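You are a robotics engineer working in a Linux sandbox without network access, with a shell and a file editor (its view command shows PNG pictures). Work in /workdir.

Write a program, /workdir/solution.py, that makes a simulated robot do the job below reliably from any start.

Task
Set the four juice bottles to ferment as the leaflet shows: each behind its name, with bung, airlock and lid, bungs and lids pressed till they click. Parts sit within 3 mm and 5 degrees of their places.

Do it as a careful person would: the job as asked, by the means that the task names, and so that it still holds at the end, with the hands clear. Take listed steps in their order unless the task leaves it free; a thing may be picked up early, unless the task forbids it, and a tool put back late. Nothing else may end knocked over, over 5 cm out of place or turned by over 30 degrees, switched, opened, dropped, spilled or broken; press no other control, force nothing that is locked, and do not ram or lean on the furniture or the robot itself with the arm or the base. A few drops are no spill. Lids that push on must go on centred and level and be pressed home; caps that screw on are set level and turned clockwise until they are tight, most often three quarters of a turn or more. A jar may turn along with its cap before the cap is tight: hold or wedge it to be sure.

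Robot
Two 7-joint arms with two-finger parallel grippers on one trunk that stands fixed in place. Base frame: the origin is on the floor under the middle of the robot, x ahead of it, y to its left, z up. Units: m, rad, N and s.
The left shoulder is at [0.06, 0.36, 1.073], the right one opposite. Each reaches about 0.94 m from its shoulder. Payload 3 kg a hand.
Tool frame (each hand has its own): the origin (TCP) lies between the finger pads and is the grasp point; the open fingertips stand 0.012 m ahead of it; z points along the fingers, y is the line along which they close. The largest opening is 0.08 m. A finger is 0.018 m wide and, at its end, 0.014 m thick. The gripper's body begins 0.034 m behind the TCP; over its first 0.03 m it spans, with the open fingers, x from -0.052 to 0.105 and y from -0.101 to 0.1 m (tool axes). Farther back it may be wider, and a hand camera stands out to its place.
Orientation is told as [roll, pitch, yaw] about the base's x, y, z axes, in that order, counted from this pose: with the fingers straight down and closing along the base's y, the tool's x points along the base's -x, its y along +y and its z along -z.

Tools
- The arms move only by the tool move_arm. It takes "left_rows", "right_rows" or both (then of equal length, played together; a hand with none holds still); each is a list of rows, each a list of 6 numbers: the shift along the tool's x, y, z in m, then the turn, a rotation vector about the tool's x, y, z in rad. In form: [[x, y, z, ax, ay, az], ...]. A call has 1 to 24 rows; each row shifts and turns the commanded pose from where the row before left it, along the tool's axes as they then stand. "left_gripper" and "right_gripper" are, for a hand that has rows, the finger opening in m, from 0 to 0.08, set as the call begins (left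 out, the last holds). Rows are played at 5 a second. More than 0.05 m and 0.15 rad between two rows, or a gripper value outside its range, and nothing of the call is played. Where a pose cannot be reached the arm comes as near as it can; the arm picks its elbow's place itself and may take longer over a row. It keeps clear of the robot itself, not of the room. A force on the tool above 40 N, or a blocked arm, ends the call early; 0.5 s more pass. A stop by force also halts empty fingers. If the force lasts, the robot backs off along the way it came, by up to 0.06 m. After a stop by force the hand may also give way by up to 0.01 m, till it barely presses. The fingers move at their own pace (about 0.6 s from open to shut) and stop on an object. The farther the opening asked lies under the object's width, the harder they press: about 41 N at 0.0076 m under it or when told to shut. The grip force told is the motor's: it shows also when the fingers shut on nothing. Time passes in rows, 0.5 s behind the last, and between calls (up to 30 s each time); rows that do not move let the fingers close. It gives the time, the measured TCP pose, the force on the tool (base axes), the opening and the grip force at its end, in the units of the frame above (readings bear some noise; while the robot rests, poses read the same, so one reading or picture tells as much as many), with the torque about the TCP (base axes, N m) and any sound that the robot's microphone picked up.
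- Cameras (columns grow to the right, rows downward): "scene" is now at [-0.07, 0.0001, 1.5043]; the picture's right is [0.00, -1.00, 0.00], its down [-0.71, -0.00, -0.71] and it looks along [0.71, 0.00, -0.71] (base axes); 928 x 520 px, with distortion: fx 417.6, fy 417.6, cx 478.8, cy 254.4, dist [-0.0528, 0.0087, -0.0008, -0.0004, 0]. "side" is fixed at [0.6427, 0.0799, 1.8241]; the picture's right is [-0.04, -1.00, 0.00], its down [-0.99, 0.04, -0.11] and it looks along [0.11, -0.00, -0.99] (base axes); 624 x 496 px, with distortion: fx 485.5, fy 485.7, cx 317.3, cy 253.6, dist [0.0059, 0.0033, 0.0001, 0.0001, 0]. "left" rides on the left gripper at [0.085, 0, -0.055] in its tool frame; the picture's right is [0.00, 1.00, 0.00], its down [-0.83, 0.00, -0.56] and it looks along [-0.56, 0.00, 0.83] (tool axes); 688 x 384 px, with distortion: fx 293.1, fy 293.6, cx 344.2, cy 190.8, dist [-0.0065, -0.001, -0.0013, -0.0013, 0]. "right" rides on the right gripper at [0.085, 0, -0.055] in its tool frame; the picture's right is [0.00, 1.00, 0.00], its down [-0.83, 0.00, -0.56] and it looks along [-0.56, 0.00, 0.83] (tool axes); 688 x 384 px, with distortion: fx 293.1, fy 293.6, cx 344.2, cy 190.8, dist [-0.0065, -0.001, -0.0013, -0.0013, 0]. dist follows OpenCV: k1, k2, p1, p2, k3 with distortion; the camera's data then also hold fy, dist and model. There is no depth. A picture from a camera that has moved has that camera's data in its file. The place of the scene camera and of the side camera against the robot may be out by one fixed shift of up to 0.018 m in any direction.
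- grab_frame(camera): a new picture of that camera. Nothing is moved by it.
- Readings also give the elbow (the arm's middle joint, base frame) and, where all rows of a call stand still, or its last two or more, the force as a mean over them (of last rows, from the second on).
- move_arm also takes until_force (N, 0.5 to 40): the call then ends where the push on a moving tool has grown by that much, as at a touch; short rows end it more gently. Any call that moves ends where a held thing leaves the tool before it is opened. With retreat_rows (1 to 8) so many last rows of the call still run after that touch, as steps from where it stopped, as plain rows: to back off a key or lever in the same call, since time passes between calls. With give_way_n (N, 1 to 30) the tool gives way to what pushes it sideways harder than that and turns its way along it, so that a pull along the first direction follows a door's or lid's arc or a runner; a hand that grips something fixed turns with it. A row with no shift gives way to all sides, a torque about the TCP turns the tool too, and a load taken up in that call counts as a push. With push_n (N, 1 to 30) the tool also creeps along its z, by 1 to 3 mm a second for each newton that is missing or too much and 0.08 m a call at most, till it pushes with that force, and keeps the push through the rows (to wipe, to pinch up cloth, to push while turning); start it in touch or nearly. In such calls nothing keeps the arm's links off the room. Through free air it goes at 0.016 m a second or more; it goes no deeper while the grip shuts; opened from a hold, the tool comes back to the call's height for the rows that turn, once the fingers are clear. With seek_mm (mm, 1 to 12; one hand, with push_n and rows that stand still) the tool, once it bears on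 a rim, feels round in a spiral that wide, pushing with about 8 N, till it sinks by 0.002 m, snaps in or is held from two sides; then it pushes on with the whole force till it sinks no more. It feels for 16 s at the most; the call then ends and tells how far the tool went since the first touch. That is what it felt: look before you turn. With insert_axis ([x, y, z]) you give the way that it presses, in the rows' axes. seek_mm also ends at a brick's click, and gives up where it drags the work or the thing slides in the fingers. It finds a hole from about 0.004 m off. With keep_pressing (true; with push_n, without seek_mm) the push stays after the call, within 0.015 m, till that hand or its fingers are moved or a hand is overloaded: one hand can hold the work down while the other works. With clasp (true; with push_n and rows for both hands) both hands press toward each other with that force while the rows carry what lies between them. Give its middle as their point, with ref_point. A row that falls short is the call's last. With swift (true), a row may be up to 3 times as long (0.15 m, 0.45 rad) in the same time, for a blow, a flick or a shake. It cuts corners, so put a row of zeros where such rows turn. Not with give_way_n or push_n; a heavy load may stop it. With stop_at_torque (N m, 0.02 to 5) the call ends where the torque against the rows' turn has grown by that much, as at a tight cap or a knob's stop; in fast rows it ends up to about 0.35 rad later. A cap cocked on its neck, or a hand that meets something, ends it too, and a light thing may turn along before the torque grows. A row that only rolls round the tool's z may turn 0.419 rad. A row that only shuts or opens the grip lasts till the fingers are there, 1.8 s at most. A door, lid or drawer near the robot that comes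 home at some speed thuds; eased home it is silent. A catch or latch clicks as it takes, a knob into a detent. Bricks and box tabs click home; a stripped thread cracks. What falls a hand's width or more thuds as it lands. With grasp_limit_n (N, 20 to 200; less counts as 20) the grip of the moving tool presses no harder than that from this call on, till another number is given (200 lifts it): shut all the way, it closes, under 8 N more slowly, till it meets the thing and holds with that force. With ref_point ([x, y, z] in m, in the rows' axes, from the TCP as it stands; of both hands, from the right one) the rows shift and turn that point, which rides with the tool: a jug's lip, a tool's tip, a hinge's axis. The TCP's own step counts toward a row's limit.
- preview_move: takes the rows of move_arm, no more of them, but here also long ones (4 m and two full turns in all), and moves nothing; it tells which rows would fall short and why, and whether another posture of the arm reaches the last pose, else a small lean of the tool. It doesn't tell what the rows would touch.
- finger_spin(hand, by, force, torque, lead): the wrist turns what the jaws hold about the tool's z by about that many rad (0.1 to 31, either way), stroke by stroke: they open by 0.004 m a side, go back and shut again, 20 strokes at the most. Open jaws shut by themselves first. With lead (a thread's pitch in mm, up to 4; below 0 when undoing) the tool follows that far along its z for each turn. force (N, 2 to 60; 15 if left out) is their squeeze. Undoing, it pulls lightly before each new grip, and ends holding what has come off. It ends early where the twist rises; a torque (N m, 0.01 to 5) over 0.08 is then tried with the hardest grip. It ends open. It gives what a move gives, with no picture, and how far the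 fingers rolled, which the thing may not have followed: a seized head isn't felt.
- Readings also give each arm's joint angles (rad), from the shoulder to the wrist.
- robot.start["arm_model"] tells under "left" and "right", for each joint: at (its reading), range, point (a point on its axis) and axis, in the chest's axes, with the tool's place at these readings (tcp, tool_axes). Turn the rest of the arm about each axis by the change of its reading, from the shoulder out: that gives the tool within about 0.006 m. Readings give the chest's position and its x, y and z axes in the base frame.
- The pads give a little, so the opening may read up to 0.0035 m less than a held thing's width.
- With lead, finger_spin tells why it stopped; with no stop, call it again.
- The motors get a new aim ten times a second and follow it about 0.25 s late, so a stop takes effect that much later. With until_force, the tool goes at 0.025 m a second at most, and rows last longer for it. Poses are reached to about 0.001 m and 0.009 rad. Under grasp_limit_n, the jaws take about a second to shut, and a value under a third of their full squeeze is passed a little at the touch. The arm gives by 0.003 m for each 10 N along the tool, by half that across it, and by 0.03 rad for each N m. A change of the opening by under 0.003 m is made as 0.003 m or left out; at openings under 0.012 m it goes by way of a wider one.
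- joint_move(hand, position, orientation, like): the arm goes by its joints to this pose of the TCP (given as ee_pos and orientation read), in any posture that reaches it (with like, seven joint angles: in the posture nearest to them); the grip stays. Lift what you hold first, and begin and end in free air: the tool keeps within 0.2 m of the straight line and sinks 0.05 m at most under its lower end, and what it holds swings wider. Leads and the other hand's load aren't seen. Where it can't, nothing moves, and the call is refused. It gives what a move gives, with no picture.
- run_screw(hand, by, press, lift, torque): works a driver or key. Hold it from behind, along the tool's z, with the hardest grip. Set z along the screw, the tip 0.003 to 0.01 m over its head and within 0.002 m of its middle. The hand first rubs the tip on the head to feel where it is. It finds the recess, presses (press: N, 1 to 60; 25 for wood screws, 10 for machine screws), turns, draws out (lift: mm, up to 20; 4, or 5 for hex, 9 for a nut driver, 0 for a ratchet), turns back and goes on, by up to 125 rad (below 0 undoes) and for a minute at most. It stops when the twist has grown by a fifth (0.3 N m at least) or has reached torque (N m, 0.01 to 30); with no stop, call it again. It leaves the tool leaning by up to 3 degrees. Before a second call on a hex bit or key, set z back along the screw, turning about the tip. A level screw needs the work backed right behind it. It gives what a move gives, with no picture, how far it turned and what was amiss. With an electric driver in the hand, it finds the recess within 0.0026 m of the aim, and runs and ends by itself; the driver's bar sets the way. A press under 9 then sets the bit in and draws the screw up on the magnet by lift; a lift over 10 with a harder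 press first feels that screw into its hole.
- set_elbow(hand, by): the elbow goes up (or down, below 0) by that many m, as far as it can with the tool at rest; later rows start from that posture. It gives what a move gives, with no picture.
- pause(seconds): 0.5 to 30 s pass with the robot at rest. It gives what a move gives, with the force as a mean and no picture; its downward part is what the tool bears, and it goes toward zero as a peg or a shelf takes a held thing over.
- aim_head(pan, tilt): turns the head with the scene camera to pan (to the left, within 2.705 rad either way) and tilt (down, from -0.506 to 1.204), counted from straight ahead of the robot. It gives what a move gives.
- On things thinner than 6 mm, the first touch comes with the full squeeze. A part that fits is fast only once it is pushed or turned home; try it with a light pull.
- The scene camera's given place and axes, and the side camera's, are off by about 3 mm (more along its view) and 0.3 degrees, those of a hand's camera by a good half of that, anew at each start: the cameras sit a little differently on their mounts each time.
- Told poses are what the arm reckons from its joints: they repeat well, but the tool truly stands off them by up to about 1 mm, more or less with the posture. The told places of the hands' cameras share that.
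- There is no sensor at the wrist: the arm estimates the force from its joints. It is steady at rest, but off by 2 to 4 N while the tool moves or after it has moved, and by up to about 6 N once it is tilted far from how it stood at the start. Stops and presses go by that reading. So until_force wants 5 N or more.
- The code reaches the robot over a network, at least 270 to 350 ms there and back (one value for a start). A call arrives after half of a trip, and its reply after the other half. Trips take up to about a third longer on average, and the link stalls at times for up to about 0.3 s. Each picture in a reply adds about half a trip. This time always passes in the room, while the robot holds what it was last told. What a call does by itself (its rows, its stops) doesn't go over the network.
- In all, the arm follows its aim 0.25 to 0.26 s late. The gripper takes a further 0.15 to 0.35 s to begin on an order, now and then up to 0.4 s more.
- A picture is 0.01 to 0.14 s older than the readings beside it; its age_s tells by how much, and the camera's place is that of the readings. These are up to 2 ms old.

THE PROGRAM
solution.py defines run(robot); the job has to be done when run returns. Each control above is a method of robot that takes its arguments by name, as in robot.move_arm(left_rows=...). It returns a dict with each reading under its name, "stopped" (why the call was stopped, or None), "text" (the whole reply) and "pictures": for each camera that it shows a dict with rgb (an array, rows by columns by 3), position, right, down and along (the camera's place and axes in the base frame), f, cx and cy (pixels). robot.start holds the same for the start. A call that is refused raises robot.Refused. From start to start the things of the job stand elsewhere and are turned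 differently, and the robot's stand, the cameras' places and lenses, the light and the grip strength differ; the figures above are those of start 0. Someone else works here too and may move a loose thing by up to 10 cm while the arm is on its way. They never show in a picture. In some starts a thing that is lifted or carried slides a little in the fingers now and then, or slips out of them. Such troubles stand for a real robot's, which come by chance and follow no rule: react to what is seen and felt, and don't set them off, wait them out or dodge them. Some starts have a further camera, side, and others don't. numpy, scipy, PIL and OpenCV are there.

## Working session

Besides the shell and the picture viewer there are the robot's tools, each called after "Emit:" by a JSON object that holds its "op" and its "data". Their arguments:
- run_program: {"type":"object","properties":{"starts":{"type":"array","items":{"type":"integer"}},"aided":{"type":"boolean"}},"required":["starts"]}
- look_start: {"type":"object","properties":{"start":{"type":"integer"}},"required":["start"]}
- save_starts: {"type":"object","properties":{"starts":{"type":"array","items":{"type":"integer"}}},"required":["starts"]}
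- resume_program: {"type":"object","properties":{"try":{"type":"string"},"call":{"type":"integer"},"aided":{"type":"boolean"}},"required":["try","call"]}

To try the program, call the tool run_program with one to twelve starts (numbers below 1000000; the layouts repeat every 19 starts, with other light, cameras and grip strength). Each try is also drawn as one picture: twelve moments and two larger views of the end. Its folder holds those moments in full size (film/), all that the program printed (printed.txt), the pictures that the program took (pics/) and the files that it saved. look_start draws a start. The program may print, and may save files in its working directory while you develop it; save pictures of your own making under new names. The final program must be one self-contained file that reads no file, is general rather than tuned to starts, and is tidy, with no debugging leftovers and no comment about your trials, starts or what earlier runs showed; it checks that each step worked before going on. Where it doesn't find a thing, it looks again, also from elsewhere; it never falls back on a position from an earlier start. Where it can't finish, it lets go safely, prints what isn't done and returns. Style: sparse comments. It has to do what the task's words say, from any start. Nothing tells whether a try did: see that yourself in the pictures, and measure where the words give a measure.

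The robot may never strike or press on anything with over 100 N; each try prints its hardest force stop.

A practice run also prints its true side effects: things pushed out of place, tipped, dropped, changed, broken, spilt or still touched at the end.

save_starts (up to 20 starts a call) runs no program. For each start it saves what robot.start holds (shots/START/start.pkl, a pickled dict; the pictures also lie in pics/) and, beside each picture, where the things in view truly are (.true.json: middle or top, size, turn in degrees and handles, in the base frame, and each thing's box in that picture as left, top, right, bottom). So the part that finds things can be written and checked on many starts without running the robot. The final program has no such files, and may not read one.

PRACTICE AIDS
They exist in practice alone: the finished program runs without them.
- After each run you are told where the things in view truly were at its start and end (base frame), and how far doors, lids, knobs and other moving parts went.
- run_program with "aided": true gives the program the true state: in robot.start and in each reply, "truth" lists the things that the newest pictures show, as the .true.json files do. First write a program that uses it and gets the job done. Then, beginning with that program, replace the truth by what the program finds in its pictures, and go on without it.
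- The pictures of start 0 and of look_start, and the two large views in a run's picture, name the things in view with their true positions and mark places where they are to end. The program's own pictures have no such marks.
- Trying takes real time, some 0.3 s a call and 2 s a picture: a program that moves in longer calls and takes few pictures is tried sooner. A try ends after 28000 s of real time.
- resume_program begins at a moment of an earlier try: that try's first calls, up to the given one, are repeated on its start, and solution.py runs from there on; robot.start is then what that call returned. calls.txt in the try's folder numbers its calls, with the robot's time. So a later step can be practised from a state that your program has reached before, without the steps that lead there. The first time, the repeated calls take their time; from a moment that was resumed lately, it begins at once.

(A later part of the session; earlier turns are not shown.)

```bash
cd /workdir; cat src/e_task.py
```

```text
# ---------------------------------------------------------------- the job

HIGH = 1.0   # the fingers pass over everything at this height, wherever it stands
NUDGES = 0.0017 * np.array([(0, 0), (1, 0), (-1, 0), (0, 1), (0, -1)])


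class Worker:
    def __init__(self, robot):
        self.arms = {hand: Arm(robot, hand) for hand in SIDES}
        self.world = World()
        self.lost = 0         # how many parts the last survey did not find
        self.job = None       # the carry under way
        self.origin = None    # the hand's pose and the hold when the part left its place

    def travel(self, arm, goal, opening=None, least=TABLE):
        body = hand_points(round(max(arm.width, opening or 0), 3))
        if arm.hold:
            body = np.vstack([body, arm.hold.points()])
        for last in (False, True):
            try:
                return arm.follow(route(Relief(self.world), arm.hand, arm.pose, goal, body, least), goal, opening)
            except Trouble:
                if last or arm.stopped:
                    raise
                arm.raise_elbow()

    def park(self, arm):
        spot = Pose(np.array([0.45, 0.52 * SIDES[arm.hand], 1.06]), 0.0, 0.0)
        if np.linalg.norm(arm.p - spot.p) > 0.01:
            self.travel(arm, spot, least=HIGH)

    def take_turn(self, hand):
        for other in self.arms.values():
            if other.hand != hand:
                self.park(other)
        return self.arms[hand]

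    def look_from(self, hand, pose):
        arm = self.take_turn(hand)
        self.travel(arm, pose, 0.08, HIGH)
        return arm.look()

    def survey(self, thorough=False):
        """Looks over the table with both hands, and from more places if something is missing."""
        world, first = self.world, max(SIDES, key=lambda hand: self.arms[hand].p[0])
        views = [self.look_from(hand, Pose(np.array([x, y * SIDES[hand], 1.05]), 0.0, np.radians(tilt)))
                 for hand in sorted(SIDES, key=lambda hand: hand != first)
                 for x, y, tilt in ((0.62, 0.08, -15), (0.72, 0.22, -25), (0.62, 0.36, -15))]
        if not thorough:
            chart(views, world)
        if thorough or not world.stand or sum(map(world.missing, LEVELS)) > self.lost:
            targets = [np.array([x, y * side, TABLE]) for x, y in ((0.92, 0.2), (0.75, 0.5), (0.55, 0.15)) for side in (1, -1)]
            if world.stand:
                targets += [world.stand.point(along, across, TABLE) for along in (-0.1, 0.1) for across in (-0.1, 0.1)]
            relief, offsets = Relief(world), np.array([(-back, 0, 0.38) for back in np.arange(0, 0.26, 0.05)])
            places = filter(None, (lookout(relief, target + offsets, target) for target in targets))
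            views += [self.look_from(*place) for place in sorted(places, key=lambda place: place[1].p[1])]
            chart(views, world)
        self.lost = sum(map(world.missing, LEVELS))

    def read_names(self):
        stand = self.world.stand
        facing = -1 if stand.axes[1] @ stand.centre > 0 else 1
        for shift, side in [(shift, side) for shift in (0, 0.07, -0.07) for side in (facing, -facing)]:
            eyes = [stand.point(shift + along, side * away, 1.08) for away in (0.19, 0.16, 0.13, 0.11) for along in (0, 0.06, -0.06)]
            place = lookout(Relief(self.world), eyes, stand.point(0, side * (STAND_HALF[1] + 0.008), STAND_TOP))
            stand.names = place and read_plates(self.look_from(*place), self.world, side)
            if stand.names:
                return
        raise Trouble('the names on the stand could not be read')

    def face_lids(self):
        """Looks at a face of each lid that stands on its edge, to tell which side is hollow."""
        for lid in [t for t in self.world.things if t.kind is LID and t.lying and not t.faced]:
            eyes = [lid.middle + away * level_dir(lid.heading + turn) + high * UP
                    for away, high in ((0.15, 0.14), (0.19, 0.2)) for turn in np.radians([0, 180, 30, -30, 150, -150])]
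            place = lookout(Relief(self.world, [lid]), eyes, lid.middle)
            if place:
                self.sight(lid, [self.look_from(*place)], 0.012)
            lid.faced = True

    def sight(self, thing, views, reach):
        """Updates a thing's place from the newest picture, then from all; raises Trouble if it has moved."""
        before = replace(thing)
        if not confirm(thing, views[-1:], self.world, reach):
            if thing.slot is None:
                self.world.things.remove(thing)
                self.world.ghosts.append(thing)
            raise Trouble(f'the {thing.kind.name} is not where it was')
        if thing.kind is LID and thing.slot is None and len(views) == 1:
            face(thing, views[0], self.world.others(thing))
        if np.linalg.norm((thing.middle - before.middle)[:2]) > 0.6 * reach or dot(thing.axis, before.axis) < 0.97:
            raise Trouble(f'the {thing.kind.name} has moved')
        if len(views) > 1:
            confirm(thing, views, self.world, 0.002)

    def sight_stand(self, views):
        stand = self.world.stand
        match = fit([stand], views, self.world.things, grid(XY, 0.004, 0.001), freedoms(XY, 0.001, [UP], 0.005))
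        if match.shown > 0.15:
            if match.edge < 0.3:
                raise Trouble('the stand has moved')
            stand.centre, stand.yaw = match.model.centre, match.model.yaw

    def grasp(self, arm, job):
        world, thing, grip = self.world, job.thing, job.grip
        planned = replace(thing)
        self.travel(arm, grasp_view(stack_relief(world, thing.slot, thing), arm.hand, thing, grip.pose, grip.opening), grip.opening)
        views = [arm.look()]
        self.sight(thing, views, 0.012)
        audit(views[0], world)
        clear = max(thing.corners()[:, 2].max() + 0.008 + tip_drop(grip.pose.tilt) - grip.pose.p[2], 0.01) * UP
        arm.descend(carried_along(grip.pose, planned, thing).moved(clear))
        self.sight(thing, views + [arm.look()], 0.008)
        pose = carried_along(grip.pose, planned, thing)
        arm.trim(pose.moved(clear))
        if arm.feel(pose, 7):
            if arm.p[2] > pose.p[2] + 0.006:
                raise Trouble('the fingers met something')
            arm.move(arm.pose.moved(0.001 * UP))
        arm.close(thing.kind.squeeze)
        slack = 0.011 if thing.kind is BUNG or job.slot is None else 0.004
        if not max(grip.width - slack, 0.007) < arm.width < grip.width + slack:
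            raise Trouble(f'the {thing.kind.name} was missed')
        arm.hold = hold_at(thing, arm.p, arm.axes)
        self.origin = Pose(arm.p, pose.heading, pose.tilt), replace(arm.hold)
        world.things.remove(thing)

    def check_hold(self, arm):
        """A picture in which the held part has been measured."""
        view = arm.look()
        inspect(view, arm.hold, self.origin[1])
        return view

    def insert(self, arm, job):
        """Brings the held part over its seat, measures both and lowers it in."""
        world, hold, slot, kind = self.world, arm.hold, job.slot, job.thing.kind
        arm.move(arm.pose.moved(0.05 * UP), 0.02)
        view = self.check_hold(arm)
        if np.linalg.norm(hold.base - self.origin[1].base) > (0.012 if kind in (BOTTLE, AIRLOCK) else 0.006):
            raise Trouble(f'the {kind.name} has slid in the fingers')
        audit(view, world)
        for nudges in (NUDGES[:1], NUDGES, 2 * NUDGES):
            relief, seat = stack_relief(world, slot), world.seat(slot, kind)
            cost, goal = best_goal(relief, arm.hand, hold, seat)
            if not np.isfinite(cost):
                raise Trouble('the place cannot be reached')
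            hover = seat_view(relief, arm.hand, hold, goal, seat)
            self.travel(arm, stand_view(world, arm.hand, hold, hover, view) if kind is BOTTLE else hover)
            views = [self.check_hold(arm)]
            self.sight_seat(slot, kind, views)
            audit(views[0], world)
            if abs(hold.tilt - goal.tilt) > 0.1:
                continue
            clear = (kind.mouth - kind.seat + (0.012 if kind is BOTTLE else 0.008)) * UP
            arm.descend(hold.pose(world.seat(slot, kind), goal.heading).moved(clear))
            self.sight_seat(slot, kind, views + [self.check_hold(arm)])
            goal = hold.pose(world.seat(slot, kind), goal.heading)
            if self.lower(arm, goal, clear, nudges, 0.004 if job.final or not kind.clicks else -0.002):
                return
        raise Trouble(f'the {kind.name} did not go in')

    def sight_seat(self, slot, kind, views):
        if kind is BOTTLE:
            self.sight_stand(views)
        else:
            self.sight(self.world.under(slot, kind), views, 0.01)

    def lower(self, arm, goal, clear, nudges, beyond):
        """Lowers the part by feel, trying again a little to each side if it is held up."""
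        arm.clicked, kind = False, arm.hold.thing.kind
        for ahead, across in nudges:
            aim = goal.moved(ahead * level_dir(goal.heading) + across * goal.axes[:, 1])
            arm.trim(aim.moved(clear))
            arm.feel(aim.moved(-beyond * UP), 8, 0.02 if kind is BUNG else 0.012)
            if arm.p[2] - goal.p[2] < min((kind.mouth - kind.seat) / 2, 0.011):
                return True
            arm.move(aim.moved(clear), 0.01)
        return False

    def press(self, arm):
        """Pushes down by steps until the click, then takes the push off again."""
        start = arm.pose
        arm.play(still(2), 0.0, grasp_limit_n=45)
        rest = arm.force[2]
        for depth in np.arange(0.010, 0.032, 0.004):
            if arm.clicked or arm.force[2] - rest > 31 or arm.force[2] > 33:
                break
            arm.play(arm.rows(start.moved(-depth * UP), 0.002) + still(2))
        arm.move(start.moved((arm.p[2] - start.p[2]) * UP), 0.004)

    def release(self, arm, opening):
        """Opens the fingers and rises to where the part can be seen."""
        thing, rest = arm.hold.thing, arm.hold.placed(arm.p, arm.axes)
        thing.base, thing.axis = rest.base, rest.axis if rest.lying else UP * np.sign(rest.axis[2])
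        self.world.things.append(thing)
        arm.open(opening)
        view = grasp_view(stack_relief(self.world, thing.slot, thing), arm.hand, thing, arm.pose, opening, 0.06)
        arm.play(arm.rows(arm.pose.moved(0.06 * UP), 0.03) + arm.rows(view) + still(2))

    def finish(self, arm, job):
        """Presses the seated part home if it is one that clicks, lets go and checks how it sits."""
        world, thing, kind = self.world, job.thing, job.thing.kind
        thing.tried = thing.tried if thing.slot == job.slot else ()
        thing.slot, thing.passing, self.origin = job.slot, not job.final, None
        if job.final and kind.clicks:
            thing.presses += 1
            self.press(arm)
        self.release(arm, opening_for(kind))
        views = [arm.look()]
        self.sight(thing, views, 0.01)
        if kind is BOTTLE:
            self.sight_stand(views)
        fast = arm.clicked or thing.presses > 1 if kind.clicks else job.final
        thing.home = fast and (world.sits_well(thing) or (kind.clicks and arm.clicked) or len(thing.tried) > 1)

    def set_down(self, arm, job):
        thing = job.thing
        self.travel(arm, job.goal.moved(0.025 * UP))
        arm.feel(job.goal.moved(-0.002 * UP), 6, 0.012)
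        thing.tried = ()
        self.release(arm, job.grip.opening)
        self.sight(thing, [arm.look()], 0.016)

    def carry(self, job):
        arm, thing = self.take_turn(job.hand), job.thing
        self.job = job
        thing.tried += (job.grip.pose.heading,)
        self.grasp(arm, job)
        arm.clicked = False
        if job.slot is None:
            self.set_down(arm, job)
        else:
            if not (thing.kind.clicks and thing.slot == job.slot and self.world.sits_well(thing)):
                self.insert(arm, job)
            self.finish(arm, job)
        self.job = None

    def let_go(self):
        """Ends a carry that went wrong: a held part goes back to where it was, and the hand rises clear."""
        if self.job:
            arm, opening = self.arms[self.job.hand], self.job.grip.opening
            if arm.hold and self.origin:
                (pose, first), hold, self.origin = self.origin, arm.hold, None
                tilt = pose.tilt + hold.tilt - first.tilt
                goal = Pose(pose.p + pose.axes @ first.base - tool_axes(pose.heading, tilt) @ hold.base, pose.heading, tilt)
                clear = 0.045 * UP
                self.travel(arm, goal.moved(clear))
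                if not self.lower(arm, goal, clear, NUDGES, 0.002):
                    arm.feel(goal, 8)
            if arm.hold:
                arm.feel(arm.pose.moved((TABLE - arm.hold.placed(arm.p, arm.axes).bottom) * UP), 8)
                self.release(arm, opening)
            elif arm.width > 0.007:
                arm.open(max(opening, arm.width))
            self.job = None

    def next_job(self, searches):
        """The next carry of the lowest unfinished level; levels that were searched for in vain are passed over."""
        world = self.world
        if not world.stand:
            return None, BOTTLE
        for kind in LEVELS:
            if not all(world.done(slot, kind) for slot in range(4)):
                if kind is BOTTLE and not world.stand.names:
                    self.read_names()
                if kind is LID:
                    self.face_lids()
                job = Planner(world, kind).next_job()
                if job or searches[kind] < 2:
                    return job, kind
        return None, None

    def work(self):
        searches, troubles, stale, fresh = dict.fromkeys(LEVELS, 0), 0, True, False
        for _ in range(90):
            try:
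                self.let_go()
                if stale:
                    self.survey()
                    stale, fresh = False, True
                job, kind = self.next_job(searches)
                if job:
                    fresh = False
                    self.carry(job)
                elif kind and searches[kind] < 2:
                    searches[kind] += 1
                    self.world.ghosts.clear()
                    self.survey(thorough=True)
                elif fresh:
                    return
                else:
                    stale = True
            except Trouble as trouble:
                print('Looking again:', trouble)
                stale, troubles = True, troubles + 1
                if troubles > 25:
                    return

    def stop(self):
        for step in [self.let_go] * 2 + [lambda arm=arm: self.park(arm) for arm in self.arms.values()]:
            try:
                step()
            except Trouble as trouble:
                print('While clearing the hands:', trouble)
        names = getattr(self.world.stand, 'names', None) or ('first', 'second', 'third', 'fourth')
        left = [f'{names[slot]} {kind.name}' for kind in LEVELS for slot in range(4) if not self.world.done(slot, kind)]
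        print('Not done: ' + ', '.join(left) if left else 'All four bottles are set to ferment.')


def carried_along(pose, before, after):
    """The pose moved as a thing has moved."""
    turn = after.heading - before.heading
    return Pose(after.middle + Rotation.from_rotvec(turn * UP).apply(pose.p - before.middle), pose.heading + turn, pose.tilt)


def run(robot):
    worker = Worker(robot)
    try:
        worker.work()
    finally:
        worker.stop()
```

```bash
cd /workdir; cat src/b_vision.py src/d_arm.py
```

```text
# ---------------------------------------------------------------- seeing

# Colour ranges: log(red / green), log(blue / green) and log brightness, less those of the table top.
SHADES = {
    'table': [((-.10, .12), (-.15, .15), (-1.2, .6))],
    'board': [((.25, .50), (-.35, .04), (-.05, 1.0))],
    'wood': [((.18, .60), (-.45, .08), (-.9, 1.0))],
    'stand': [((.30, .66), (-.62, -.02), (-1.3, .45))],
    'socket': [((.20, .80), (-.70, .15), (-2.5, -.55))],
    'bung': [((.68, 1.2), (-.66, -.03), (-1.5, .6))],
    'airlock': [((-.03, .28), (.06, .36), (-.6, .6))],
    'lid': [((.08, .42), (-.02, .45), (-.3, 1.3)), ((.12, .30), (-.10, .30), (-.7, .1))],
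    'apple': [((-.55, .05), (-1.1, -.32), (-1.4, .3)), ((.38, .65), (-1.6, -.50), (-1.2, .4))],
    'pear': [((.25, .52), (-1.7, -.70), (-1.2, .3)), ((.20, .41), (-.85, -.28), (-.8, .6))],
    'plum': [((-.45, .25), (.38, 1.2), (-1.4, .2)), ((.55, 1.6), (.08, .80), (-1.7, .1))],
    'cherry': [((.90, 2.3), (-.16, .33), (-1.7, .1))],
}
SHADES['bottle'] = [box for juice in JUICES for box in SHADES[juice]]

# Edges of a finger pad in the tool frame, y counted from the pad's face.
PAD_EDGES = np.array([((7, 1.5, 11.1), (7, 8.5, 11.1)), ((7, 10.5, 9), (7, 10.6, -4)), ((5, 7.85, -6), (-5, 7.85, -6)),
                      ((-7.7, 1.5, -6), (-7.7, 6.5, -6)), ((-7.7, -.45, -5), (-7.7, -.45, -2))]) / 1000
FINGER_PARTS = np.array([[(x, y, z) for x in (-8, 8) for y, z in corners] for corners in (
    ((-.5, 11.5), (15, 11.5), (15, -6.5), (-.5, -6.5)), ((7, -6), (17, -6), (35, -34), (10, -34)))]) / 1000


def sample(image, pixels):
    count = pixels.size // 2
    flat = np.resize(pixels.astype(np.float32), (count // 512 + 1, 512, 2))
    values = cv2.remap(image, flat, None, cv2.INTER_LINEAR).reshape(-1, *image.shape[2:])
    return values[:count].reshape(pixels.shape[:-1] + image.shape[2:])


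def grid(directions, reach, step):
    ticks = step * np.arange(-round(reach / step), round(reach / step) + 1)
    mesh = np.stack(np.meshgrid(*[ticks] * len(directions)), -1).reshape(-1, len(directions))
    return mesh[np.linalg.norm(mesh, axis=1) < reach + step / 2] @ np.array(directions)


class Camera:
    """A hand camera: how it sits on the gripper and how it renders the table's colour."""

    def __init__(self, picture, arm):
        self.place = (np.array(picture['position']) - arm.p) @ arm.axes
        self.axes = np.array([picture[key] for key in ('right', 'down', 'along')]) @ arm.axes
        self.table = None
        self.calibrated = False

    def calibrate(self, view):
        """Finds the camera's true place from where the finger pads show in its picture."""
        pads = Pads(view.p, view.axes, view.width)
        shifts = grid(view.axes.T, 0.008, 0.001)
        match = fit([pads], [view], [], shifts, freedoms(view.axes.T, 0.005))
        if match.edge > 0.5:
            self.place = self.place - (match.model.middle - view.p) @ view.axes
            self.calibrated = True

    def balance(self, colour):
        sparse = colour[::4, ::4].reshape(-1, 3)
        if self.table is None:
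            green = sparse[((sparse[:, :2] > -0.5) & (sparse[:, :2] < -0.07)).all(1)]
            self.table = np.median(green, 0) if len(green) else np.median(sparse, 0)
        green = sparse[(np.abs(sparse[:, :2] - self.table[:2]) < 0.08).all(1)]
        if len(green) > 0.04 * len(sparse):
            self.table = np.median(green, 0)
        return colour - self.table


@dataclass(eq=False)
class Pads:
    middle: np.ndarray
    axes: np.ndarray
    width: float
    shade = None

    def moved(self, shift, turn=None):
        return replace(self, middle=self.middle + shift)

    def outline(self, eye):
        ends = np.vstack([(PAD_EDGES + (0, self.width / 2, 0)) * (1, side, 1) for side in (1, -1)])
        lines = [segment(*(self.middle + pair @ self.axes.T), 0.001) for pair in ends]
        return tuple(np.vstack(part) for part in zip(*lines))


class View:
    """One picture with its place in the room, its edges and its colours."""

    def __init__(self, picture, camera, arm, hold=None):
        lens = np.array([[picture['f'], 0, picture['cx'] - 0.5],
                         [0, picture.get('fy', picture['f']), picture['cy'] - 0.5], [0, 0, 1]])
        self.focal, self.lens, self.place, self.width = lens[0, 0], lens @ camera.axes, camera.place, arm.width
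        self.put(arm.p, arm.axes, hold)
        rgb = cv2.undistort(np.array(picture['rgb'], np.float32), lens, np.array(picture.get('dist', [0] * 5), float))
        rgb = cv2.GaussianBlur(rgb, (0, 0), 0.7)
        red, green, blue = np.log(rgb + 6).transpose(2, 0, 1)
        self.colour = camera.balance(np.dstack([red - green, blue - green, (red + green + blue) / 3]))
        # Edges are kept as doubled angles, scaled so that every clear edge peaks near one.
        gx, gy = (cv2.Sobel(rgb, -1, *order, scale=1 / 8) for order in ((1, 0), (0, 1)))
        edges = np.dstack([(gx * gx - gy * gy).sum(-1), 2 * (gx * gy).sum(-1)])
        peak = cv2.dilate(np.linalg.norm(edges, axis=-1), np.ones((5, 5)))
        noise = (0.025 * (cv2.blur(rgb.mean(-1), (9, 9)) + 30)) ** 2
        self.maps = {0: edges / (peak + noise)[..., None]}
        self.open = np.zeros(peak.shape, np.float32)
        self.open[4:-4, 4:-4] = 1
        if camera.calibrated:
            for part in np.vstack([(FINGER_PARTS + (0, arm.width / 2, 0)) * (1, side, 1) for side in (1, -1)]):
                hull = cv2.convexHull(self.project(arm.p + part @ arm.axes.T).astype(np.int32))
                cv2.fillConvexPoly(self.open, hull, 0)
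                cv2.polylines(self.open, [hull], True, 0, 5)

    def put(self, p, axes, hold):
        self.p, self.axes, self.eye, self.matrix = p, axes, p + axes @ self.place, self.lens @ axes.T
        self.load = [hold.placed(p, axes)] if hold else []
        return self

    def project(self, points):
        ray = (points - self.eye) @ self.matrix.T
        return ray[..., :2] / np.maximum(ray[..., 2:], 1e-3)

    def shade(self, name):
        if name not in self.maps:
            masks = [cv2.inRange(self.colour, *map(tuple, np.transpose(box))) for box in SHADES[name]]
            self.maps[name] = cv2.blur(np.max(masks, 0).astype(np.float32) / 255, (3, 3))
        return self.maps[name]

    def edge(self, pixels, normals, blur=0):
        """How clearly the picture has an edge across each normal."""
        if blur not in self.maps:
            self.maps[blur] = cv2.GaussianBlur(self.maps[0], (0, 0), blur) * (1 + blur ** 2) ** 0.5
        values, (x, y) = sample(self.maps[blur], pixels), normals.T
        return values[..., 0] * (x * x - y * y) + values[..., 1] * (2 * x * y)

    def sees(self, points, solids=()):
        seen = sample(self.open, self.project(points)) > 0.99
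        way = unit(self.eye - points)
        for solid in [*solids, *self.load] if seen.any() else []:
            along = dot(solid.middle - points, way)
            off = np.linalg.norm(points + along[..., None] * way - solid.middle, axis=-1)
            near = seen & (off < solid.span) & (along > -solid.span)
            if near.any():
                reach = np.maximum(along[near] + np.linspace(-1, 1, 17 + int(200 * solid.span))[:, None] * solid.span, 0.002)
                seen[near] = ~solid.holds(points[near] + reach[..., None] * way[near], -0.0005).any(0)
        return seen


@dataclass(eq=False)
class Match:
    model: object
    edge: float      # share of the outline that lies on edges
    fill: float      # share of the inside that has the right colour
    shown: float     # how many whole outlines the pictures show

    @property
    def score(self):
        return self.edge + 0.5 * self.fill


def freedoms(shifts=(), size=0.01, turns=(), angle=0.1):
    """Ways in which a model may move, as rows of shift and turn, each scaled to its likely size."""
    sizes, angles = np.broadcast_to(size, len(shifts)), np.broadcast_to(angle, len(turns))
    return np.array([np.r_[s * way, 0, 0, 0] for s, way in zip(sizes, shifts)]
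                    + [np.r_[0, 0, 0, a * way] for a, way in zip(angles, turns)])


def sightings(model, views, solids):
    """For each view: the unhidden outline points, their normals and their lengths in the picture."""
    for view in views:
        points, steps = model.outline(view.eye)
        seen = view.sees(points, solids)
        if seen.any():
            run = 100 * (view.project(points[seen] + steps[seen] / 100) - view.project(points[seen]))
            yield view, points[seen], unit(run)[:, ::-1] * (1, -1), np.linalg.norm(run, axis=1), seen.mean()


def search(model, views, solids, shifts=np.zeros((1, 3))):
    """The best of these shifts of the model."""
    step = np.sort(np.linalg.norm(shifts, axis=1))[min(1, len(shifts) - 1)]
    edge, fill, length, count, shown = np.zeros(len(shifts)), np.full(len(shifts), 0.2), 1e-6, 0.5, 0
    for view, points, normals, lengths, share in sightings(model, views, solids):
        blur = int(0.5 * step * view.focal / np.linalg.norm(model.middle - view.eye) + 0.3)
        edge += view.edge(view.project(points + shifts[:, None]), normals, blur) @ lengths
        length, shown = length + lengths.sum(), shown + share
        if model.shade:
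            core = model.core()
            core = core[view.sees(core, solids)]
            fill += sample(view.shade(model.shade), view.project(core + shifts[:, None])).sum(1)
            count += len(core)
    best = np.argmax(edge / length + 0.5 * fill / count)
    return Match(model.moved(shifts[best]), edge[best] / length, fill[best] / count, shown)


def align(model, views, solids, free):
    """Moves the model by least squares till its outline lies on the nearest edges."""
    start, amounts = model, np.zeros(len(free))
    for reach in (2.5, 2.0, 1.5, 1.2, 1.0, 1.0):
        normal, pull = np.eye(len(free)), -amounts
        offsets = reach * np.linspace(-2.5, 2.5, 21)[:, None]
        for view, points, normals, lengths, _ in sightings(model, views, solids):
            pixels = view.project(points)
            weight = np.maximum(view.edge(pixels + offsets[..., None] * normals, normals), 0) ** 2
            weight *= np.exp(-0.5 * (offsets / reach) ** 2)
            miss = (weight * offsets).sum(0) / (weight.sum(0) + 1e-9)
            motion = free[:, None, :3] + np.cross(free[:, None, 3:], points - model.middle)
            slope = 100 * dot(view.project(points + motion / 100) - pixels, normals)
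            weighted = slope * weight.max(0) * lengths / 8
            normal, pull = normal + weighted @ slope.T, pull + weighted @ miss
        amounts = amounts + np.linalg.solve(normal, pull)
        model = start.moved(*np.split(amounts @ free, 2))
    return search(model, views, solids)


def fit(starts, views, solids, shifts, free, keep=3):
    """The best match for a model that is tried in each of several poses at each shift."""
    rough = sorted((search(model, views, solids, shifts) for model in starts), key=lambda match: -match.score)
    return max((align(match.model, views, solids, free(match.model) if callable(free) else free)
                for match in rough[:keep]), key=lambda match: match.score)


# ---------------------------------------------------------------- arms

class Arm:
    """One arm with its camera and its load. It keeps track of the commanded pose, since rows are steps from it."""

    def __init__(self, robot, hand):
        self.robot, self.hand = robot, hand
        self.camera = self.hold = None
        self.clicked = False
        self.read(robot.start)
        self.resync()

    def read(self, reply):
        hand = self.hand
        self.p = np.array(reply[hand + '_ee_pos'])
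        self.axes = Rotation.from_euler('xyz', reply[hand + '_orientation']).as_matrix() * (-1, 1, -1)
        self.force = np.array(reply.get(hand + '_mean force') or reply[hand + '_ft_force'])
        self.width, self.elbow = reply[hand + '_grip_width'], np.array(reply[hand + '_elbow'])
        self.stopped = reply.get('stopped')
        self.short = 'out of reach' in reply.get('text', '')
        self.clicked |= any(sound in str(reply.get('heard')) for sound in ('snap', 'click'))

    def resync(self):
        self.aim_p, self.aim_axes = self.p, self.axes

    @property
    def pose(self):
        x, y, z = self.aim_axes.T
        ahead = np.cross(y, UP)
        return Pose(self.aim_p, np.arctan2(ahead[1], ahead[0]), np.arctan2(-x[2], -z[2]))

    def look(self):
        picture = self.robot.grab_frame(camera=self.hand)['pictures'][self.hand]
        self.camera = self.camera or Camera(picture, self)
        if not self.camera.calibrated and not self.hold:
            self.camera.calibrate(View(picture, self.camera, self))
        return View(picture, self.camera, self, self.hold)

    def steps_to(self, pose, step):
        turn = Rotation.from_matrix(self.aim_axes.T @ pose.axes).as_rotvec()
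        return max(np.linalg.norm(pose.p - self.aim_p) / step, np.linalg.norm(turn) / 0.14), turn

    def rows(self, pose, step=0.045):
        count, turn = self.steps_to(pose, step)
        count = max(1, int(np.ceil(count - 1e-6)))
        rows, shift = [], (pose.p - self.aim_p) / count
        for _ in range(count):
            rows.append([*map(float, shift @ self.aim_axes), *map(float, turn / count)])
            self.aim_axes = self.aim_axes @ Rotation.from_rotvec(turn / count).as_matrix()
        self.aim_p, self.aim_axes = pose.p, pose.axes
        return rows

    def play(self, rows, opening=None, **options):
        if opening is not None:
            options[self.hand + '_gripper'] = float(opening)
        for i in range(0, len(rows), 24):
            try:
                self.read(self.robot.move_arm(**{self.hand + '_rows': rows[i:i + 24]}, **options))
            except self.robot.Refused as refusal:
                self.stopped = str(refusal)
            if self.hold and (self.width < 0.007 or 'left the tool' in (self.stopped or '')):
                self.hold, self.stopped = None, 'the part slipped out'
            if self.stopped or self.short:
                break
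        if self.short or (self.stopped and 'as much as was asked' not in self.stopped):
            self.resync()
            raise Trouble(self.stopped or 'a pose was out of reach')

    def move(self, pose, step=0.045, opening=None):
        self.play(self.rows(pose, step) + still(2), opening)

    def follow(self, path, goal, opening=None):
        rows = self.rows(path[0])
        rows += still(1) if np.abs(rows).max() > 0.004 else []
        for pose, after in zip(path[1:], path[2:] + [None]):
            if after is None or self.steps_to(after, 0.045)[0] > 1:
                rows += self.rows(pose)
        self.play(rows + still(2), opening)
        wrist = posture(self.hand, self.p, self.axes)[0]
        if self.elbow[2] < min(elbow_at(self.hand, wrist, 0.6)[2] - 0.01, 1.25):
            self.raise_elbow()
        if np.linalg.norm(self.aim_p - goal.p) > 1e-6:
            self.move(goal)
        if np.linalg.norm(self.p - goal.p) > 0.003:
            self.resync()
            self.move(goal)

    def descend(self, pose):
        """Goes across at the present height, then straight down."""
        self.play(self.rows(pose.moved((self.aim_p[2] - pose.p[2]) * UP)) + self.rows(pose) + still(2))

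    def trim(self, pose):
        """Goes to a pose nearby, allowing for how far the tool stands off its commanded place."""
        self.aim_p = self.aim_p + (self.p - self.aim_p) * (1, 1, 0)
        self.play(self.rows(pose))

    def feel(self, goal, force, slow=0.006):
        """Goes to goal until something is touched, slowly on the last stretch; true at a touch."""
        start, way = self.aim_p, unit(goal.p - self.aim_p)
        rows = self.rows(goal.moved(-slow * way), 0.005) if dot(goal.p - start, way) > slow else []
        self.play(rows + self.rows(goal, 0.0016), until_force=force)
        if self.stopped:
            self.aim_p = start + dot(self.p - start, way) * way
        return bool(self.stopped)

    def close(self, squeeze):
        self.play(still(8), 0.0, grasp_limit_n=squeeze)

    def open(self, opening):
        self.hold = None
        self.play(still(4), opening)

    def raise_elbow(self):
        self.read(self.robot.set_elbow(hand=self.hand, by=0.3))
        self.resync()


def still(count):
    return [[0.0] * 6] * count
```

```bash
cd /workdir; cat src/c_plan.py
```

```text
# ---------------------------------------------------------------- planning

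UPPER_ARM, FOREARM, MAX_SPAN = 0.3266, 0.3928, 0.704
ARM_RADIUS = 0.056
HEADINGS = np.radians(np.arange(-180, 180, 10.0))


def box_points(xs, ys, zs, step=0.011):
    ticks = [np.linspace(a, b, int(np.ceil((b - a) / step)) + 1) for a, b in (xs, ys, zs)]
    points = np.stack(np.meshgrid(*ticks, indexing='ij'), -1)
    shell = np.ones(points.shape[:3], bool)
    shell[1:-1, 1:-1, :-1] = False
    return points[shell]


@lru_cache(maxsize=64)
def hand_points(opening):
    fingers = [(x, side * (opening / 2 + share * np.interp(-z, (-.012, .034), (.014, .026))), z)
               for x in (-.009, 0, .009) for side in (-1, 1) for share in (0, .5, 1)
               for z in np.linspace(.012, -.034, 7)]
    camera = box_points((.03, .105), (-.022, .022), (-.08, -.04))
    camera[:, 2] = np.minimum(camera[:, 2], .046 - camera[:, 0])
    turn = np.linspace(0, 2 * np.pi, 20, endpoint=False)
    flange = [(.052 * np.cos(a), .052 * np.sin(a), z) for a in turn for z in (-.1, -.13, -.16, -.2, -.245, -.29)]
    return np.vstack([fingers, camera, flange,
                      box_points((-.021, .021), (-.103, .103), (-.05, -.034)),
                      box_points((-.032, .032), (-.103, .103), (-.09, -.065), 0.016),
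                      box_points((-.052, -.02), (-.02, .02), (-.09, -.043))])


def shoulder(hand):
    return np.array([0.06, 0.36 * SIDES[hand], 1.073])


def posture(hand, p, axes):
    """Wrist place, its distance from the shoulder, wrist bend, forearm roll and hand roll, elbow up."""
    origin, z = shoulder(hand), axes[..., 2]
    back = unit(origin - p)
    for _ in range(5):
        back = unit(back - dot(back, z)[..., None] * z)
        wrist = p - 0.207 * z + 0.088 * back
        span = np.linalg.norm(wrist - origin, axis=-1)
        out = unit((wrist - origin) * (1, 1, 0))
        cosine = np.clip((span ** 2 + FOREARM ** 2 - UPPER_ARM ** 2) / (2 * span * FOREARM), -1, 1)
        pitch = (np.arcsin((wrist - origin)[..., 2] / span) - np.arccos(cosine) - 0.211)[..., None]
        forearm = np.cos(pitch) * out + np.sin(pitch) * UP
        offset, back = back, -forearm
    bend = np.arccos(np.clip(dot(forearm, z), -1, 1))
    twist = np.arctan2(dot(z, np.cross(UP, out)), dot(z, np.sin(pitch) * out - np.cos(pitch) * UP))
    roll = SIDES[hand] * np.arctan2(dot(np.cross(axes[..., 0], offset), z), dot(offset, axes[..., 0]))
    return wrist, span, bend, twist, (roll + 1.25 * np.pi) % (2 * np.pi) - 1.25 * np.pi


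def elbow_at(hand, wrist, swing=0.0):
    """The elbow's place when it is swung by this angle from its highest."""
    way, span = unit(wrist - shoulder(hand)), np.linalg.norm(wrist - shoulder(hand), axis=-1, keepdims=True)
    along = np.minimum((span ** 2 + UPPER_ARM ** 2 - FOREARM ** 2) / (2 * span), UPPER_ARM)
    side = unit(np.cross(UP, way))
    off = np.cos(swing) * np.cross(way, side) + np.sin(swing) * side
    return shoulder(hand) + along * way + np.sqrt(UPPER_ARM ** 2 - along ** 2) * off


def arm_points(hand, p, axes, swing):
    """Centres of balls that enclose the wrist and the forearm while the elbow swings up to this far."""
    wrist, points = posture(hand, p, axes)[0], []
    for angle in (-swing, 0, swing):
        back = unit(elbow_at(hand, wrist, angle) - wrist)
        side = unit(np.cross(axes[..., 2], back))
        points += [wrist + length * back + off * side
                   for length, half in ((0, .045), (.08, .035), (.16, .015), (.24, .015)) for off in (-half, half)]
    return np.stack(points, -2)


def strain(hand, p, axes):
    """How awkward a pose is for the arm; infinite where it is out of reach."""
    _, span, bend, twist, roll = posture(hand, p, axes)
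    cost = (np.maximum(span - 0.67, 0) / 0.025) ** 2 + (np.maximum(0.7 - bend, 0) / 0.25) ** 2
    cost += 0.1 * roll ** 2 + 0.3 * twist ** 2
    fine = (span < MAX_SPAN) & (bend > 0.3) & (np.abs(twist) < 2.3) & (np.abs(roll + np.pi / 4) < 2.72)
    return np.where(fine, cost, np.inf)


def unwound(hand, p, heading):
    """The value of a heading that lies within the wrist's turning range."""
    reach = p - shoulder(hand)
    middle = np.arctan2(reach[1], reach[0]) - SIDES[hand] * np.pi / 4
    return middle + (heading - middle + np.pi) % (2 * np.pi) - np.pi


class Relief:
    """Height map of everything on the table."""

    def __init__(self, world, without=()):
        self.top = np.full(MAP_SHAPE, TABLE, np.float32) if world.clutter is None else world.clutter.copy()
        self.grown = {}
        if world.stand:
            cv2.fillConvexPoly(self.top, cells(world.stand.corners()[:4])[:, ::-1].astype(np.int32), STAND_TOP)
        for thing in world.things:
            if thing not in without:
                self.add(thing)

    def add(self, thing):
        low, high = cells(thing.middle - 0.1), cells(thing.middle + 0.1)
        x, y = (np.mgrid[low[0]:high[0], low[1]:high[1]].T * CELL + CORNER).T
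        patch = self.top[low[0]:high[0], low[1]:high[1]]
        for h in np.linspace(0, thing.kind.height, 20):
            c, r = thing.at(h), thing.kind.radius(h)
            inside = np.hypot(x - c[0], y - c[1]) < r
            patch[inside] = np.maximum(patch[inside], c[2] + r * np.hypot(*thing.axis[:2]))

    def height(self, points, margin):
        if margin not in self.grown:
            self.grown[margin] = cv2.dilate(self.top, disc(round(margin / CELL)))
        index = cells(points)
        return self.grown[margin][index[..., 0], index[..., 1]]

    def gap(self, hand, p, axes, body, margin, swing=0.7):
        """Free height under the arm, the hand and its load, with everything widened by margin."""
        points, balls = p[..., None, :] + body @ np.swapaxes(axes, -1, -2), arm_points(hand, p, axes, swing)
        under_arm = (balls[..., 2] - self.height(balls, ARM_RADIUS)).min(-1) - ARM_RADIUS - margin / 2
        return np.minimum((points[..., 2] - self.height(points, margin)).min(-1), under_arm)

    def crowding(self, hand, p, axes, body):
        cost = np.where(self.gap(hand, p, axes, body, 0.002) < 0.001, np.inf, 0)
        for margin, weight in ((0.004, 6), (0.008, 2), (0.014, 0.5)) if np.isfinite(cost).any() else ():
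            cost += weight * (self.gap(hand, p, axes, body, margin) < 0.001)
        return cost

    def hidden(self, pose, target):
        share = np.linspace(0.08, 1, 24)[:, None]
        ray = target + share * (pose.p + pose.axes @ CAMERA - target)[..., None, :]
        return (ray[..., 2] < self.height(ray, 0.008)).any(-1)


def stack_relief(world, slot, thing=None):
    """The relief without this thing and without what stands in this slot."""
    return Relief(world, [t for t in world.things if t is thing or (slot is not None and t.slot == slot)])


def opening_for(kind):
    return kind.width + (0.022 if kind is BOTTLE else 0.014)


def lowest(tilt):
    """Height of the TCP over the table when the hand touches it."""
    return -(hand_points(0.03) @ tool_axes(0, tilt)[2]).min()


def viewpoint(relief, hand, pose, body, target, rise, angle):
    """A pose above this one, moved where there is room so that the target lies at this angle from the fingers."""
    ahead, above = level_dir(pose.heading), pose.moved(rise * UP)
    eye = above.p + pose.axes @ CAMERA
    shift = dot(target - eye, ahead) - (eye - target)[..., 2] * np.tan(min(angle + pose.tilt, 1.2))
    shift = np.clip(shift, -0.035, 0.035)[..., None] * ahead
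    free = relief.gap(hand, above.p + shift, pose.axes, body, 0.008) > 0.005
    return above.moved(shift * (free & np.isfinite(strain(hand, above.p + shift, pose.axes)))[..., None])


def grasp_view(relief, hand, thing, grasp, opening, rise=0.075):
    return viewpoint(relief, hand, grasp, hand_points(opening), thing.at(0.6 * thing.kind.height), rise, 0.55)


def seat_view(relief, hand, hold, goal, seat):
    kind = hold.thing.kind
    depth, body = kind.mouth - kind.seat, np.vstack([hand_points(kind.width), hold.points()])
    if kind is BOTTLE:
        return goal.moved((depth + 0.025) * UP)
    return viewpoint(relief, hand, goal, body, seat + depth * UP, depth + 0.04, 0.35)


def stand_view(world, hand, hold, hover, view):
    """A pose beside this one from which the held bottle hides little of the stand."""
    relief, body = Relief(world), np.vstack([hand_points(BOTTLE.width), hold.points()])

    def worth(pose):
        trial = copy(view).put(pose.p, pose.axes, hold)
        shown = trial.sees(world.stand.outline(trial.eye)[0], world.things).mean()
        free = relief.gap(hand, pose.p, pose.axes, body, 0.016) > 0.012 and np.isfinite(strain(hand, pose.p, pose.axes))
        return min(shown, 0.45) - 0.5 * np.linalg.norm(pose.p - hover.p) + free
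    return max((hover.moved(shift) for shift in grid(XY, 0.09, 0.03)), key=worth)


@dataclass
class Grip:
    """One grasp, or with arrays a family of them."""
    pose: Pose
    width: float
    opening: float
    cost: float = 0.0


def with_openings(pose, width, opening, cost=0.0):
    return [Grip(pose, width, opening, cost), Grip(pose, width, width + 0.008, cost + 3)]


def standing_grips(thing, tilt):
    """Grasps round a part that stands on one of its ends."""
    kind = thing.kind
    height = min((kind.grip if thing.upright else 0.002) + tip_drop(tilt), 0.058 if kind is AIRLOCK else 1)
    corner = 0.0
    if thing.inverted:
        height, corner = max(height, lowest(tilt) + 0.0015), 0.005 * (abs(tilt) > 0.55) * np.sign(tilt)
    foot = thing.base if thing.upright else thing.at(kind.height)
    pose = Pose(foot + height * UP - corner * level_dir(HEADINGS), HEADINGS, tilt)
    return with_openings(pose, kind.width, opening_for(kind))


def righting_grips(thing, upright_tilt):
    """Grasps of a lying part that leave it upright at this tilt of the hand."""
    kind, tilt = thing.kind, upright_tilt - np.pi / 2 + np.arcsin(thing.axis[2])
    places = (.058, .064, .069) if kind is AIRLOCK else (kind.grip + tip_drop(upright_tilt),)
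    along, depth = np.array([(a, d) for a in places for d in (.011, .008, .005)]).T
    p = thing.at(along[:, None]) + (tip_drop(tilt) - depth)[:, None] * unit(UP - thing.axis[2] * thing.axis)
    cost = (300 if kind is AIRLOCK else 900) * (.011 - depth) + 150 * (along - along.min())
    return with_openings(Pose(p, np.full(len(p), thing.heading), tilt), kind.width, opening_for(kind), cost)


def lying_grips(thing, tilt):
    """Grasps that lift a lying part as it is: across it, askew or end to end."""
    kind, grips = thing.kind, []
    places = {AIRLOCK: (.05, .04, .06, .032, .068), BUNG: (.019,), LID: (.0065,)}[kind]
    along, depth, side = np.array([(a, d, s) for a in places for d in (.010, .005) for s in (0, np.pi)]).T
    p = thing.at(along[:, None]) + (tip_drop(tilt) - depth)[:, None] * UP
    for skew in np.radians([0, 15, -15, 30, -30]):
        opening = round((kind.width + 0.018 * abs(np.sin(skew))) / np.cos(skew) + 0.012, 3)
        cost = 100 * np.abs(along - places[0]) + 200 * (.010 - depth) + 10 * skew ** 2
        grips.append(Grip(Pose(p, thing.heading + side + skew, tilt), kind.width, opening, cost))
    low, depth = (0.022, -0.0065) if kind is AIRLOCK else (0, 0.006)
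    p = thing.at((low + kind.height) / 2) + (tip_drop(tilt) - depth) * UP
    pose = Pose(np.array([p, p]), thing.heading + np.array([1, -1]) * np.pi / 2, tilt)
    return grips + [Grip(pose, kind.height - low, kind.height - low + 0.014, 4.0)]


def best_grip(relief, hand, thing, families):
    best = None
    for family in families:
        pose = family.pose
        cost = family.cost + strain(hand, pose.p, pose.axes) + sum(3 * (np.cos(pose.heading - h) > 0.9) for h in thing.tried)
        if cost.min() < cost_of(best):
            cost += relief.crowding(hand, pose.p, pose.axes, hand_points(family.opening))
        if cost.min() < cost_of(best):
            view = grasp_view(relief, hand, thing, pose, family.opening)
            cost += 0.3 * strain(hand, view.p, view.axes) + 3 * relief.hidden(view, thing.middle)
            i = np.argmin(cost)
            if cost[i] < cost_of(best):
                best = replace(family, pose=Pose(pose.p[i], pose.heading[i], pose.tilt), cost=cost[i])
    return best


def best_goal(relief, hand, hold, seat):
    """The cheapest pose that puts the held part on its seat, and its cost."""
    kind, goal = hold.thing.kind, hold.pose(seat, HEADINGS)
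    cost = strain(hand, goal.p, goal.axes)
    if np.isfinite(cost).any():
        view = seat_view(relief, hand, hold, goal, seat)
        cost += relief.crowding(hand, goal.p, goal.axes, hand_points(opening_for(kind)))
        cost += 0.3 * strain(hand, view.p, view.axes) + 1.5 * relief.hidden(view, seat + (kind.mouth - kind.seat) * UP)
    i = np.argmin(cost)
    return cost[i], Pose(goal.p[i], HEADINGS[i], hold.tilt)


def cost_of(choice):
    return choice.cost if choice else np.inf


def open_spots(world, relief):
    """Places on the bare table with room around them, and how cramped each is."""
    room = cv2.distanceTransform(np.uint8((world.bare > 0) & (relief.top < TABLE + 0.001)), cv2.DIST_L2, 5) * CELL
    index = np.argwhere(room[::18, ::18] > 0.035) * 18
    spots = np.column_stack([index * CELL + CORNER, np.full(len(index), TABLE)])
    return spots, 60 * np.maximum(0.07 - room[tuple(index.T)], 0) + 2 * (relief.height(spots, 0.1) > STAND_TOP)


@dataclass
class Job:
    cost: float
    hand: str
    thing: Thing
    grip: Grip
    goal: Pose
    slot: int = None     # None: the part is set down on the table
    final: bool = True


class Planner:
    """Chooses the next part to carry, the hand, the grasp and the slot."""

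    def __init__(self, world, kind):
        self.world, self.kind = world, kind
        self.grips, self.goals, self.reliefs = {}, {}, {}
        self.free = [s for s in range(4) if not world.stacked(s, kind)
                     and (kind is BOTTLE or getattr(world.under(s, kind), 'home', False))]

    def relief(self, slot, thing):
        if (slot, thing) not in self.reliefs:
            self.reliefs[slot, thing] = stack_relief(self.world, slot, thing)
        return self.reliefs[slot, thing]

    def fits(self, thing, slot):
        return self.kind is not BOTTLE or thing.juice == self.world.stand.names[slot]

    def grip(self, hand, thing, tilt, source):
        if (hand, thing, tilt) not in self.grips:
            families = (standing_grips if thing.upright else righting_grips)(thing, np.radians(tilt))
            self.grips[hand, thing, tilt] = best_grip(self.relief(thing.slot, source), hand, thing, families)
        return self.grips[hand, thing, tilt]

    def goal(self, hand, hold, slot, source):
        source = source if source.slot is not None else None
        key = hand, slot, source, round(hold.tilt, 2), tuple(hold.base.round(3))
        if key not in self.goals:
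            self.goals[key] = best_goal(self.relief(slot, source), hand, hold, self.world.seat(slot, self.kind))
        return self.goals[key]

    def direct(self, thing, slot, source=None):
        """The best single carry to a slot. The thing may be imagined; source is then the real part."""
        best, source = None, source or thing
        tilts = (0, -10, 10, -20, 20, -30, 30) if thing.upright else (45, 40, 50, 35, 55, 60, 65) if thing.lying else ()
        for hand in SIDES:
            for tilt in tilts:
                cost = len(thing.tried) + (0.002 * tilt ** 2 + 0.02 * max(tilt, 0) if thing.upright else 0)
                grip = self.grip(hand, thing, tilt, source) if cost < cost_of(best) else None
                if cost + cost_of(grip) < cost_of(best):
                    goal_cost, goal = self.goal(hand, hold_at(thing, grip.pose.p, grip.pose.axes), slot, source)
                    if cost + grip.cost + goal_cost < cost_of(best):
                        best = Job(cost + grip.cost + goal_cost, hand, thing, grip, goal, slot)
        return best

    def relay(self, thing, slot, via):
        """First leg of a carry that no single arm can make: the part rests in another slot between."""
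        first = self.direct(thing, via)
        second = first and self.direct(Thing(self.kind, self.world.seat(via, self.kind), slot=via), slot, thing)
        return second and replace(first, cost=first.cost + second.cost + 8, final=False)

    def set_downs(self, thing, turn, tilts):
        """Ways to move a part to an open spot while the hand's tilt changes by turn, cheapest first."""
        relief, jobs = self.relief(None, thing), []
        spots, cramp = open_spots(self.world, relief)
        spot, heading = (a.ravel() for a in np.meshgrid(range(len(spots)), HEADINGS[::3]))
        for hand in SIDES if len(spots) else ():
            families = [(lying_grips if thing.lying else standing_grips)(thing, tilt) for tilt in np.radians(tilts)]
            grips = [best_grip(relief, hand, thing, family) for family in families]
            grip = min(grips, key=lambda grip: cost_of(grip) + (0 if turn or not grip else 5 * grip.pose.tilt ** 2))
            if grip:
                hold, tilt = hold_at(thing, grip.pose.p, grip.pose.axes), grip.pose.tilt + turn
                rest, axes = hold.placed(np.zeros(3), tool_axes(0, tilt)), tool_axes(heading, tilt)
                p = spots[spot] - axes @ (rest.middle @ tool_axes(0, tilt)) + (rest.middle[2] - rest.bottom) * UP
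                cost = grip.cost + cramp[spot] + strain(hand, p, axes) + 5 * np.linalg.norm(p - grip.pose.p, axis=1)
                for i in np.argsort(cost)[:min(250, np.isfinite(cost).sum())]:
                    total = cost[i] + relief.crowding(hand, p[i], axes[i], hand_points(grip.opening))
                    jobs.append(Job(total, hand, thing, grip, Pose(p[i], heading[i], tilt)))
        return sorted((job for job in jobs if np.isfinite(job.cost)), key=cost_of)

    def rehandle(self, thing):
        """First leg for a part that cannot be carried home as it lies: it is set down in a better pose."""
        shifts = (0, 15, -15, 30, -30)
        jobs = self.set_downs(thing, 0, shifts) if not thing.inverted else sorted(
            self.set_downs(thing, np.pi / 2, (-55, -57)) + self.set_downs(thing, -np.pi / 2, (32, 34)), key=cost_of)
        best = None
        for job in jobs[:120]:
            if job.cost + 9 < cost_of(best):
                rest = hold_at(thing, job.grip.pose.p, job.grip.pose.axes).placed(job.goal.p, job.goal.axes)
                rest.tried = ()
                onward = min((cost_of(self.direct(rest, s, thing)) for s in self.free if self.fits(thing, s)), default=np.inf)
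                cost = job.cost + 6 + (min(onward, 30) if thing.inverted else onward)
                best = replace(job, cost=cost) if cost < cost_of(best) else best
        if thing.inverted and cost_of(best) > 45:
            roomy = (job for job in self.set_downs(thing, 0, shifts) if np.linalg.norm(job.goal.p - job.grip.pose.p) > 0.04)
            best = next(roomy, best)
        return best

    def next_job(self):
        parts = [t for t in self.world.things if t.kind is self.kind and not t.home and len(t.tried) < 6]
        seated = [t for t in parts if t.slot is not None and self.fits(t, t.slot)]
        redo = [job for job in (self.direct(t, t.slot) for t in seated) if job]
        choices = [job for job in redo if not job.thing.passing]
        for thing in parts if self.free and not choices else ():
            if not thing.upright and thing.slot is None:
                job = min((self.direct(thing, slot) for slot in self.free), key=cost_of)
                job = job if cost_of(job) < 12 else min(job, self.rehandle(thing), key=cost_of)
                choices += [job] if job else []
        if choices:
            return min(choices, key=cost_of)
        for slot in self.free:
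            fitting = [t for t in parts if self.fits(t, slot) and t.upright]
            jobs = [job for job in (self.direct(t, slot) for t in fitting) if job]
            if min(map(cost_of, jobs), default=np.inf) > 10:
                relays = (self.relay(t, slot, via) for t in fitting if t.slot is None for via in self.free if via != slot)
                jobs += [job for job in relays if job]
            if jobs:
                choices.append(min(jobs, key=lambda job: job.cost - 20 * (job.thing.slot is not None)))
        urgent = [job for job in choices if job.thing.slot is not None] or [job for job in choices if not job.final]
        if choices or redo:
            return max(urgent or choices or redo, key=cost_of)
        movable = [t for t in parts if t.upright and t.slot is None and t.kind is not AIRLOCK]
        return min((self.rehandle(t) for t in movable), key=cost_of, default=None)


def lookout(relief, eyes, target):
    """The hand and pose that put a camera at one of these places with the target well in view."""
    heading, tilt, index = (a.ravel() for a in np.meshgrid(HEADINGS, np.radians([10, 0, -10, -20, -30]), range(len(eyes))))
    axes, eye = tool_axes(heading, tilt), np.asarray(eyes)[index]
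    p, way = eye - axes @ CAMERA, np.einsum('ni,nij->nj', unit(target - eye), axes)
    cost = 25 * ((np.arctan2(-way[:, 0], way[:, 2]) - 0.5) ** 2 + 0.5 * way[:, 1] ** 2) + 0.3 * index
    cost += 20 * relief.hidden(Pose(p, heading, tilt), target)
    choices = [(total, hand, i) for hand in SIDES for i, total in enumerate(cost + strain(hand, p, axes)) if total < np.inf]
    for _, hand, i in sorted(choices):
        if relief.gap(hand, p[i], axes[i], hand_points(0.08), 0.016) > 0.016:
            return hand, Pose(p[i], heading[i], tilt[i])
    return None


def route(relief, hand, start, goal, body, least=TABLE):
    """Waypoints from start to goal: straight up, across as low as is safe, straight down."""
    turn = unwound(hand, start.p, start.heading), unwound(hand, goal.p, goal.heading)
    steps = max(np.linalg.norm(goal.p - start.p) / 0.012, abs(turn[1] - turn[0]) / 0.07, abs(goal.tilt - start.tilt) / 0.07)
    share = np.linspace(0, 1, int(steps) + 3)
    heading, tilt = turn[0] + share * (turn[1] - turn[0]), start.tilt + share * (goal.tilt - start.tilt)
    axes = tool_axes(heading, tilt)
    p = start.p + share[:, None] * (goal.p - start.p)
    for _ in range(6):
        floor = np.maximum(p[:, 2] - relief.gap(hand, p, axes, body, 0.016, swing=1.6) + 0.016, least)
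        floor[[0, -1]] = np.maximum(floor[[0, -1]], (start.p[2], goal.p[2]))
        p[:, 2] = upper_hull(floor)
        excess = np.maximum(posture(hand, p, axes)[1] - MAX_SPAN, 0)
        if excess[1:-1].max() < 0.001:
            break
        p[1:-1] += unit((shoulder(hand) - p) * (1, 1, 0))[1:-1] * (1.2 * excess[1:-1, None])
    for i, end in ((0, start), (-1, goal)):
        while p[i, 2] > end.p[2] and posture(hand, p[i], axes[i])[1] > MAX_SPAN + 0.005:
            p[i, 2] = max(p[i, 2] - 0.01, end.p[2])
    return [Pose(*values) for values in zip(p, heading, tilt)]


def upper_hull(values):
    kept = []
    for i, v in enumerate(values):
        while len(kept) > 1 and (values[kept[-1]] - values[kept[-2]]) * (i - kept[-2]) <= (v - values[kept[-2]]) * (kept[-1] - kept[-2]):
            kept.pop()
        kept.append(i)
    return np.interp(np.arange(len(values)), kept, values[kept])
```

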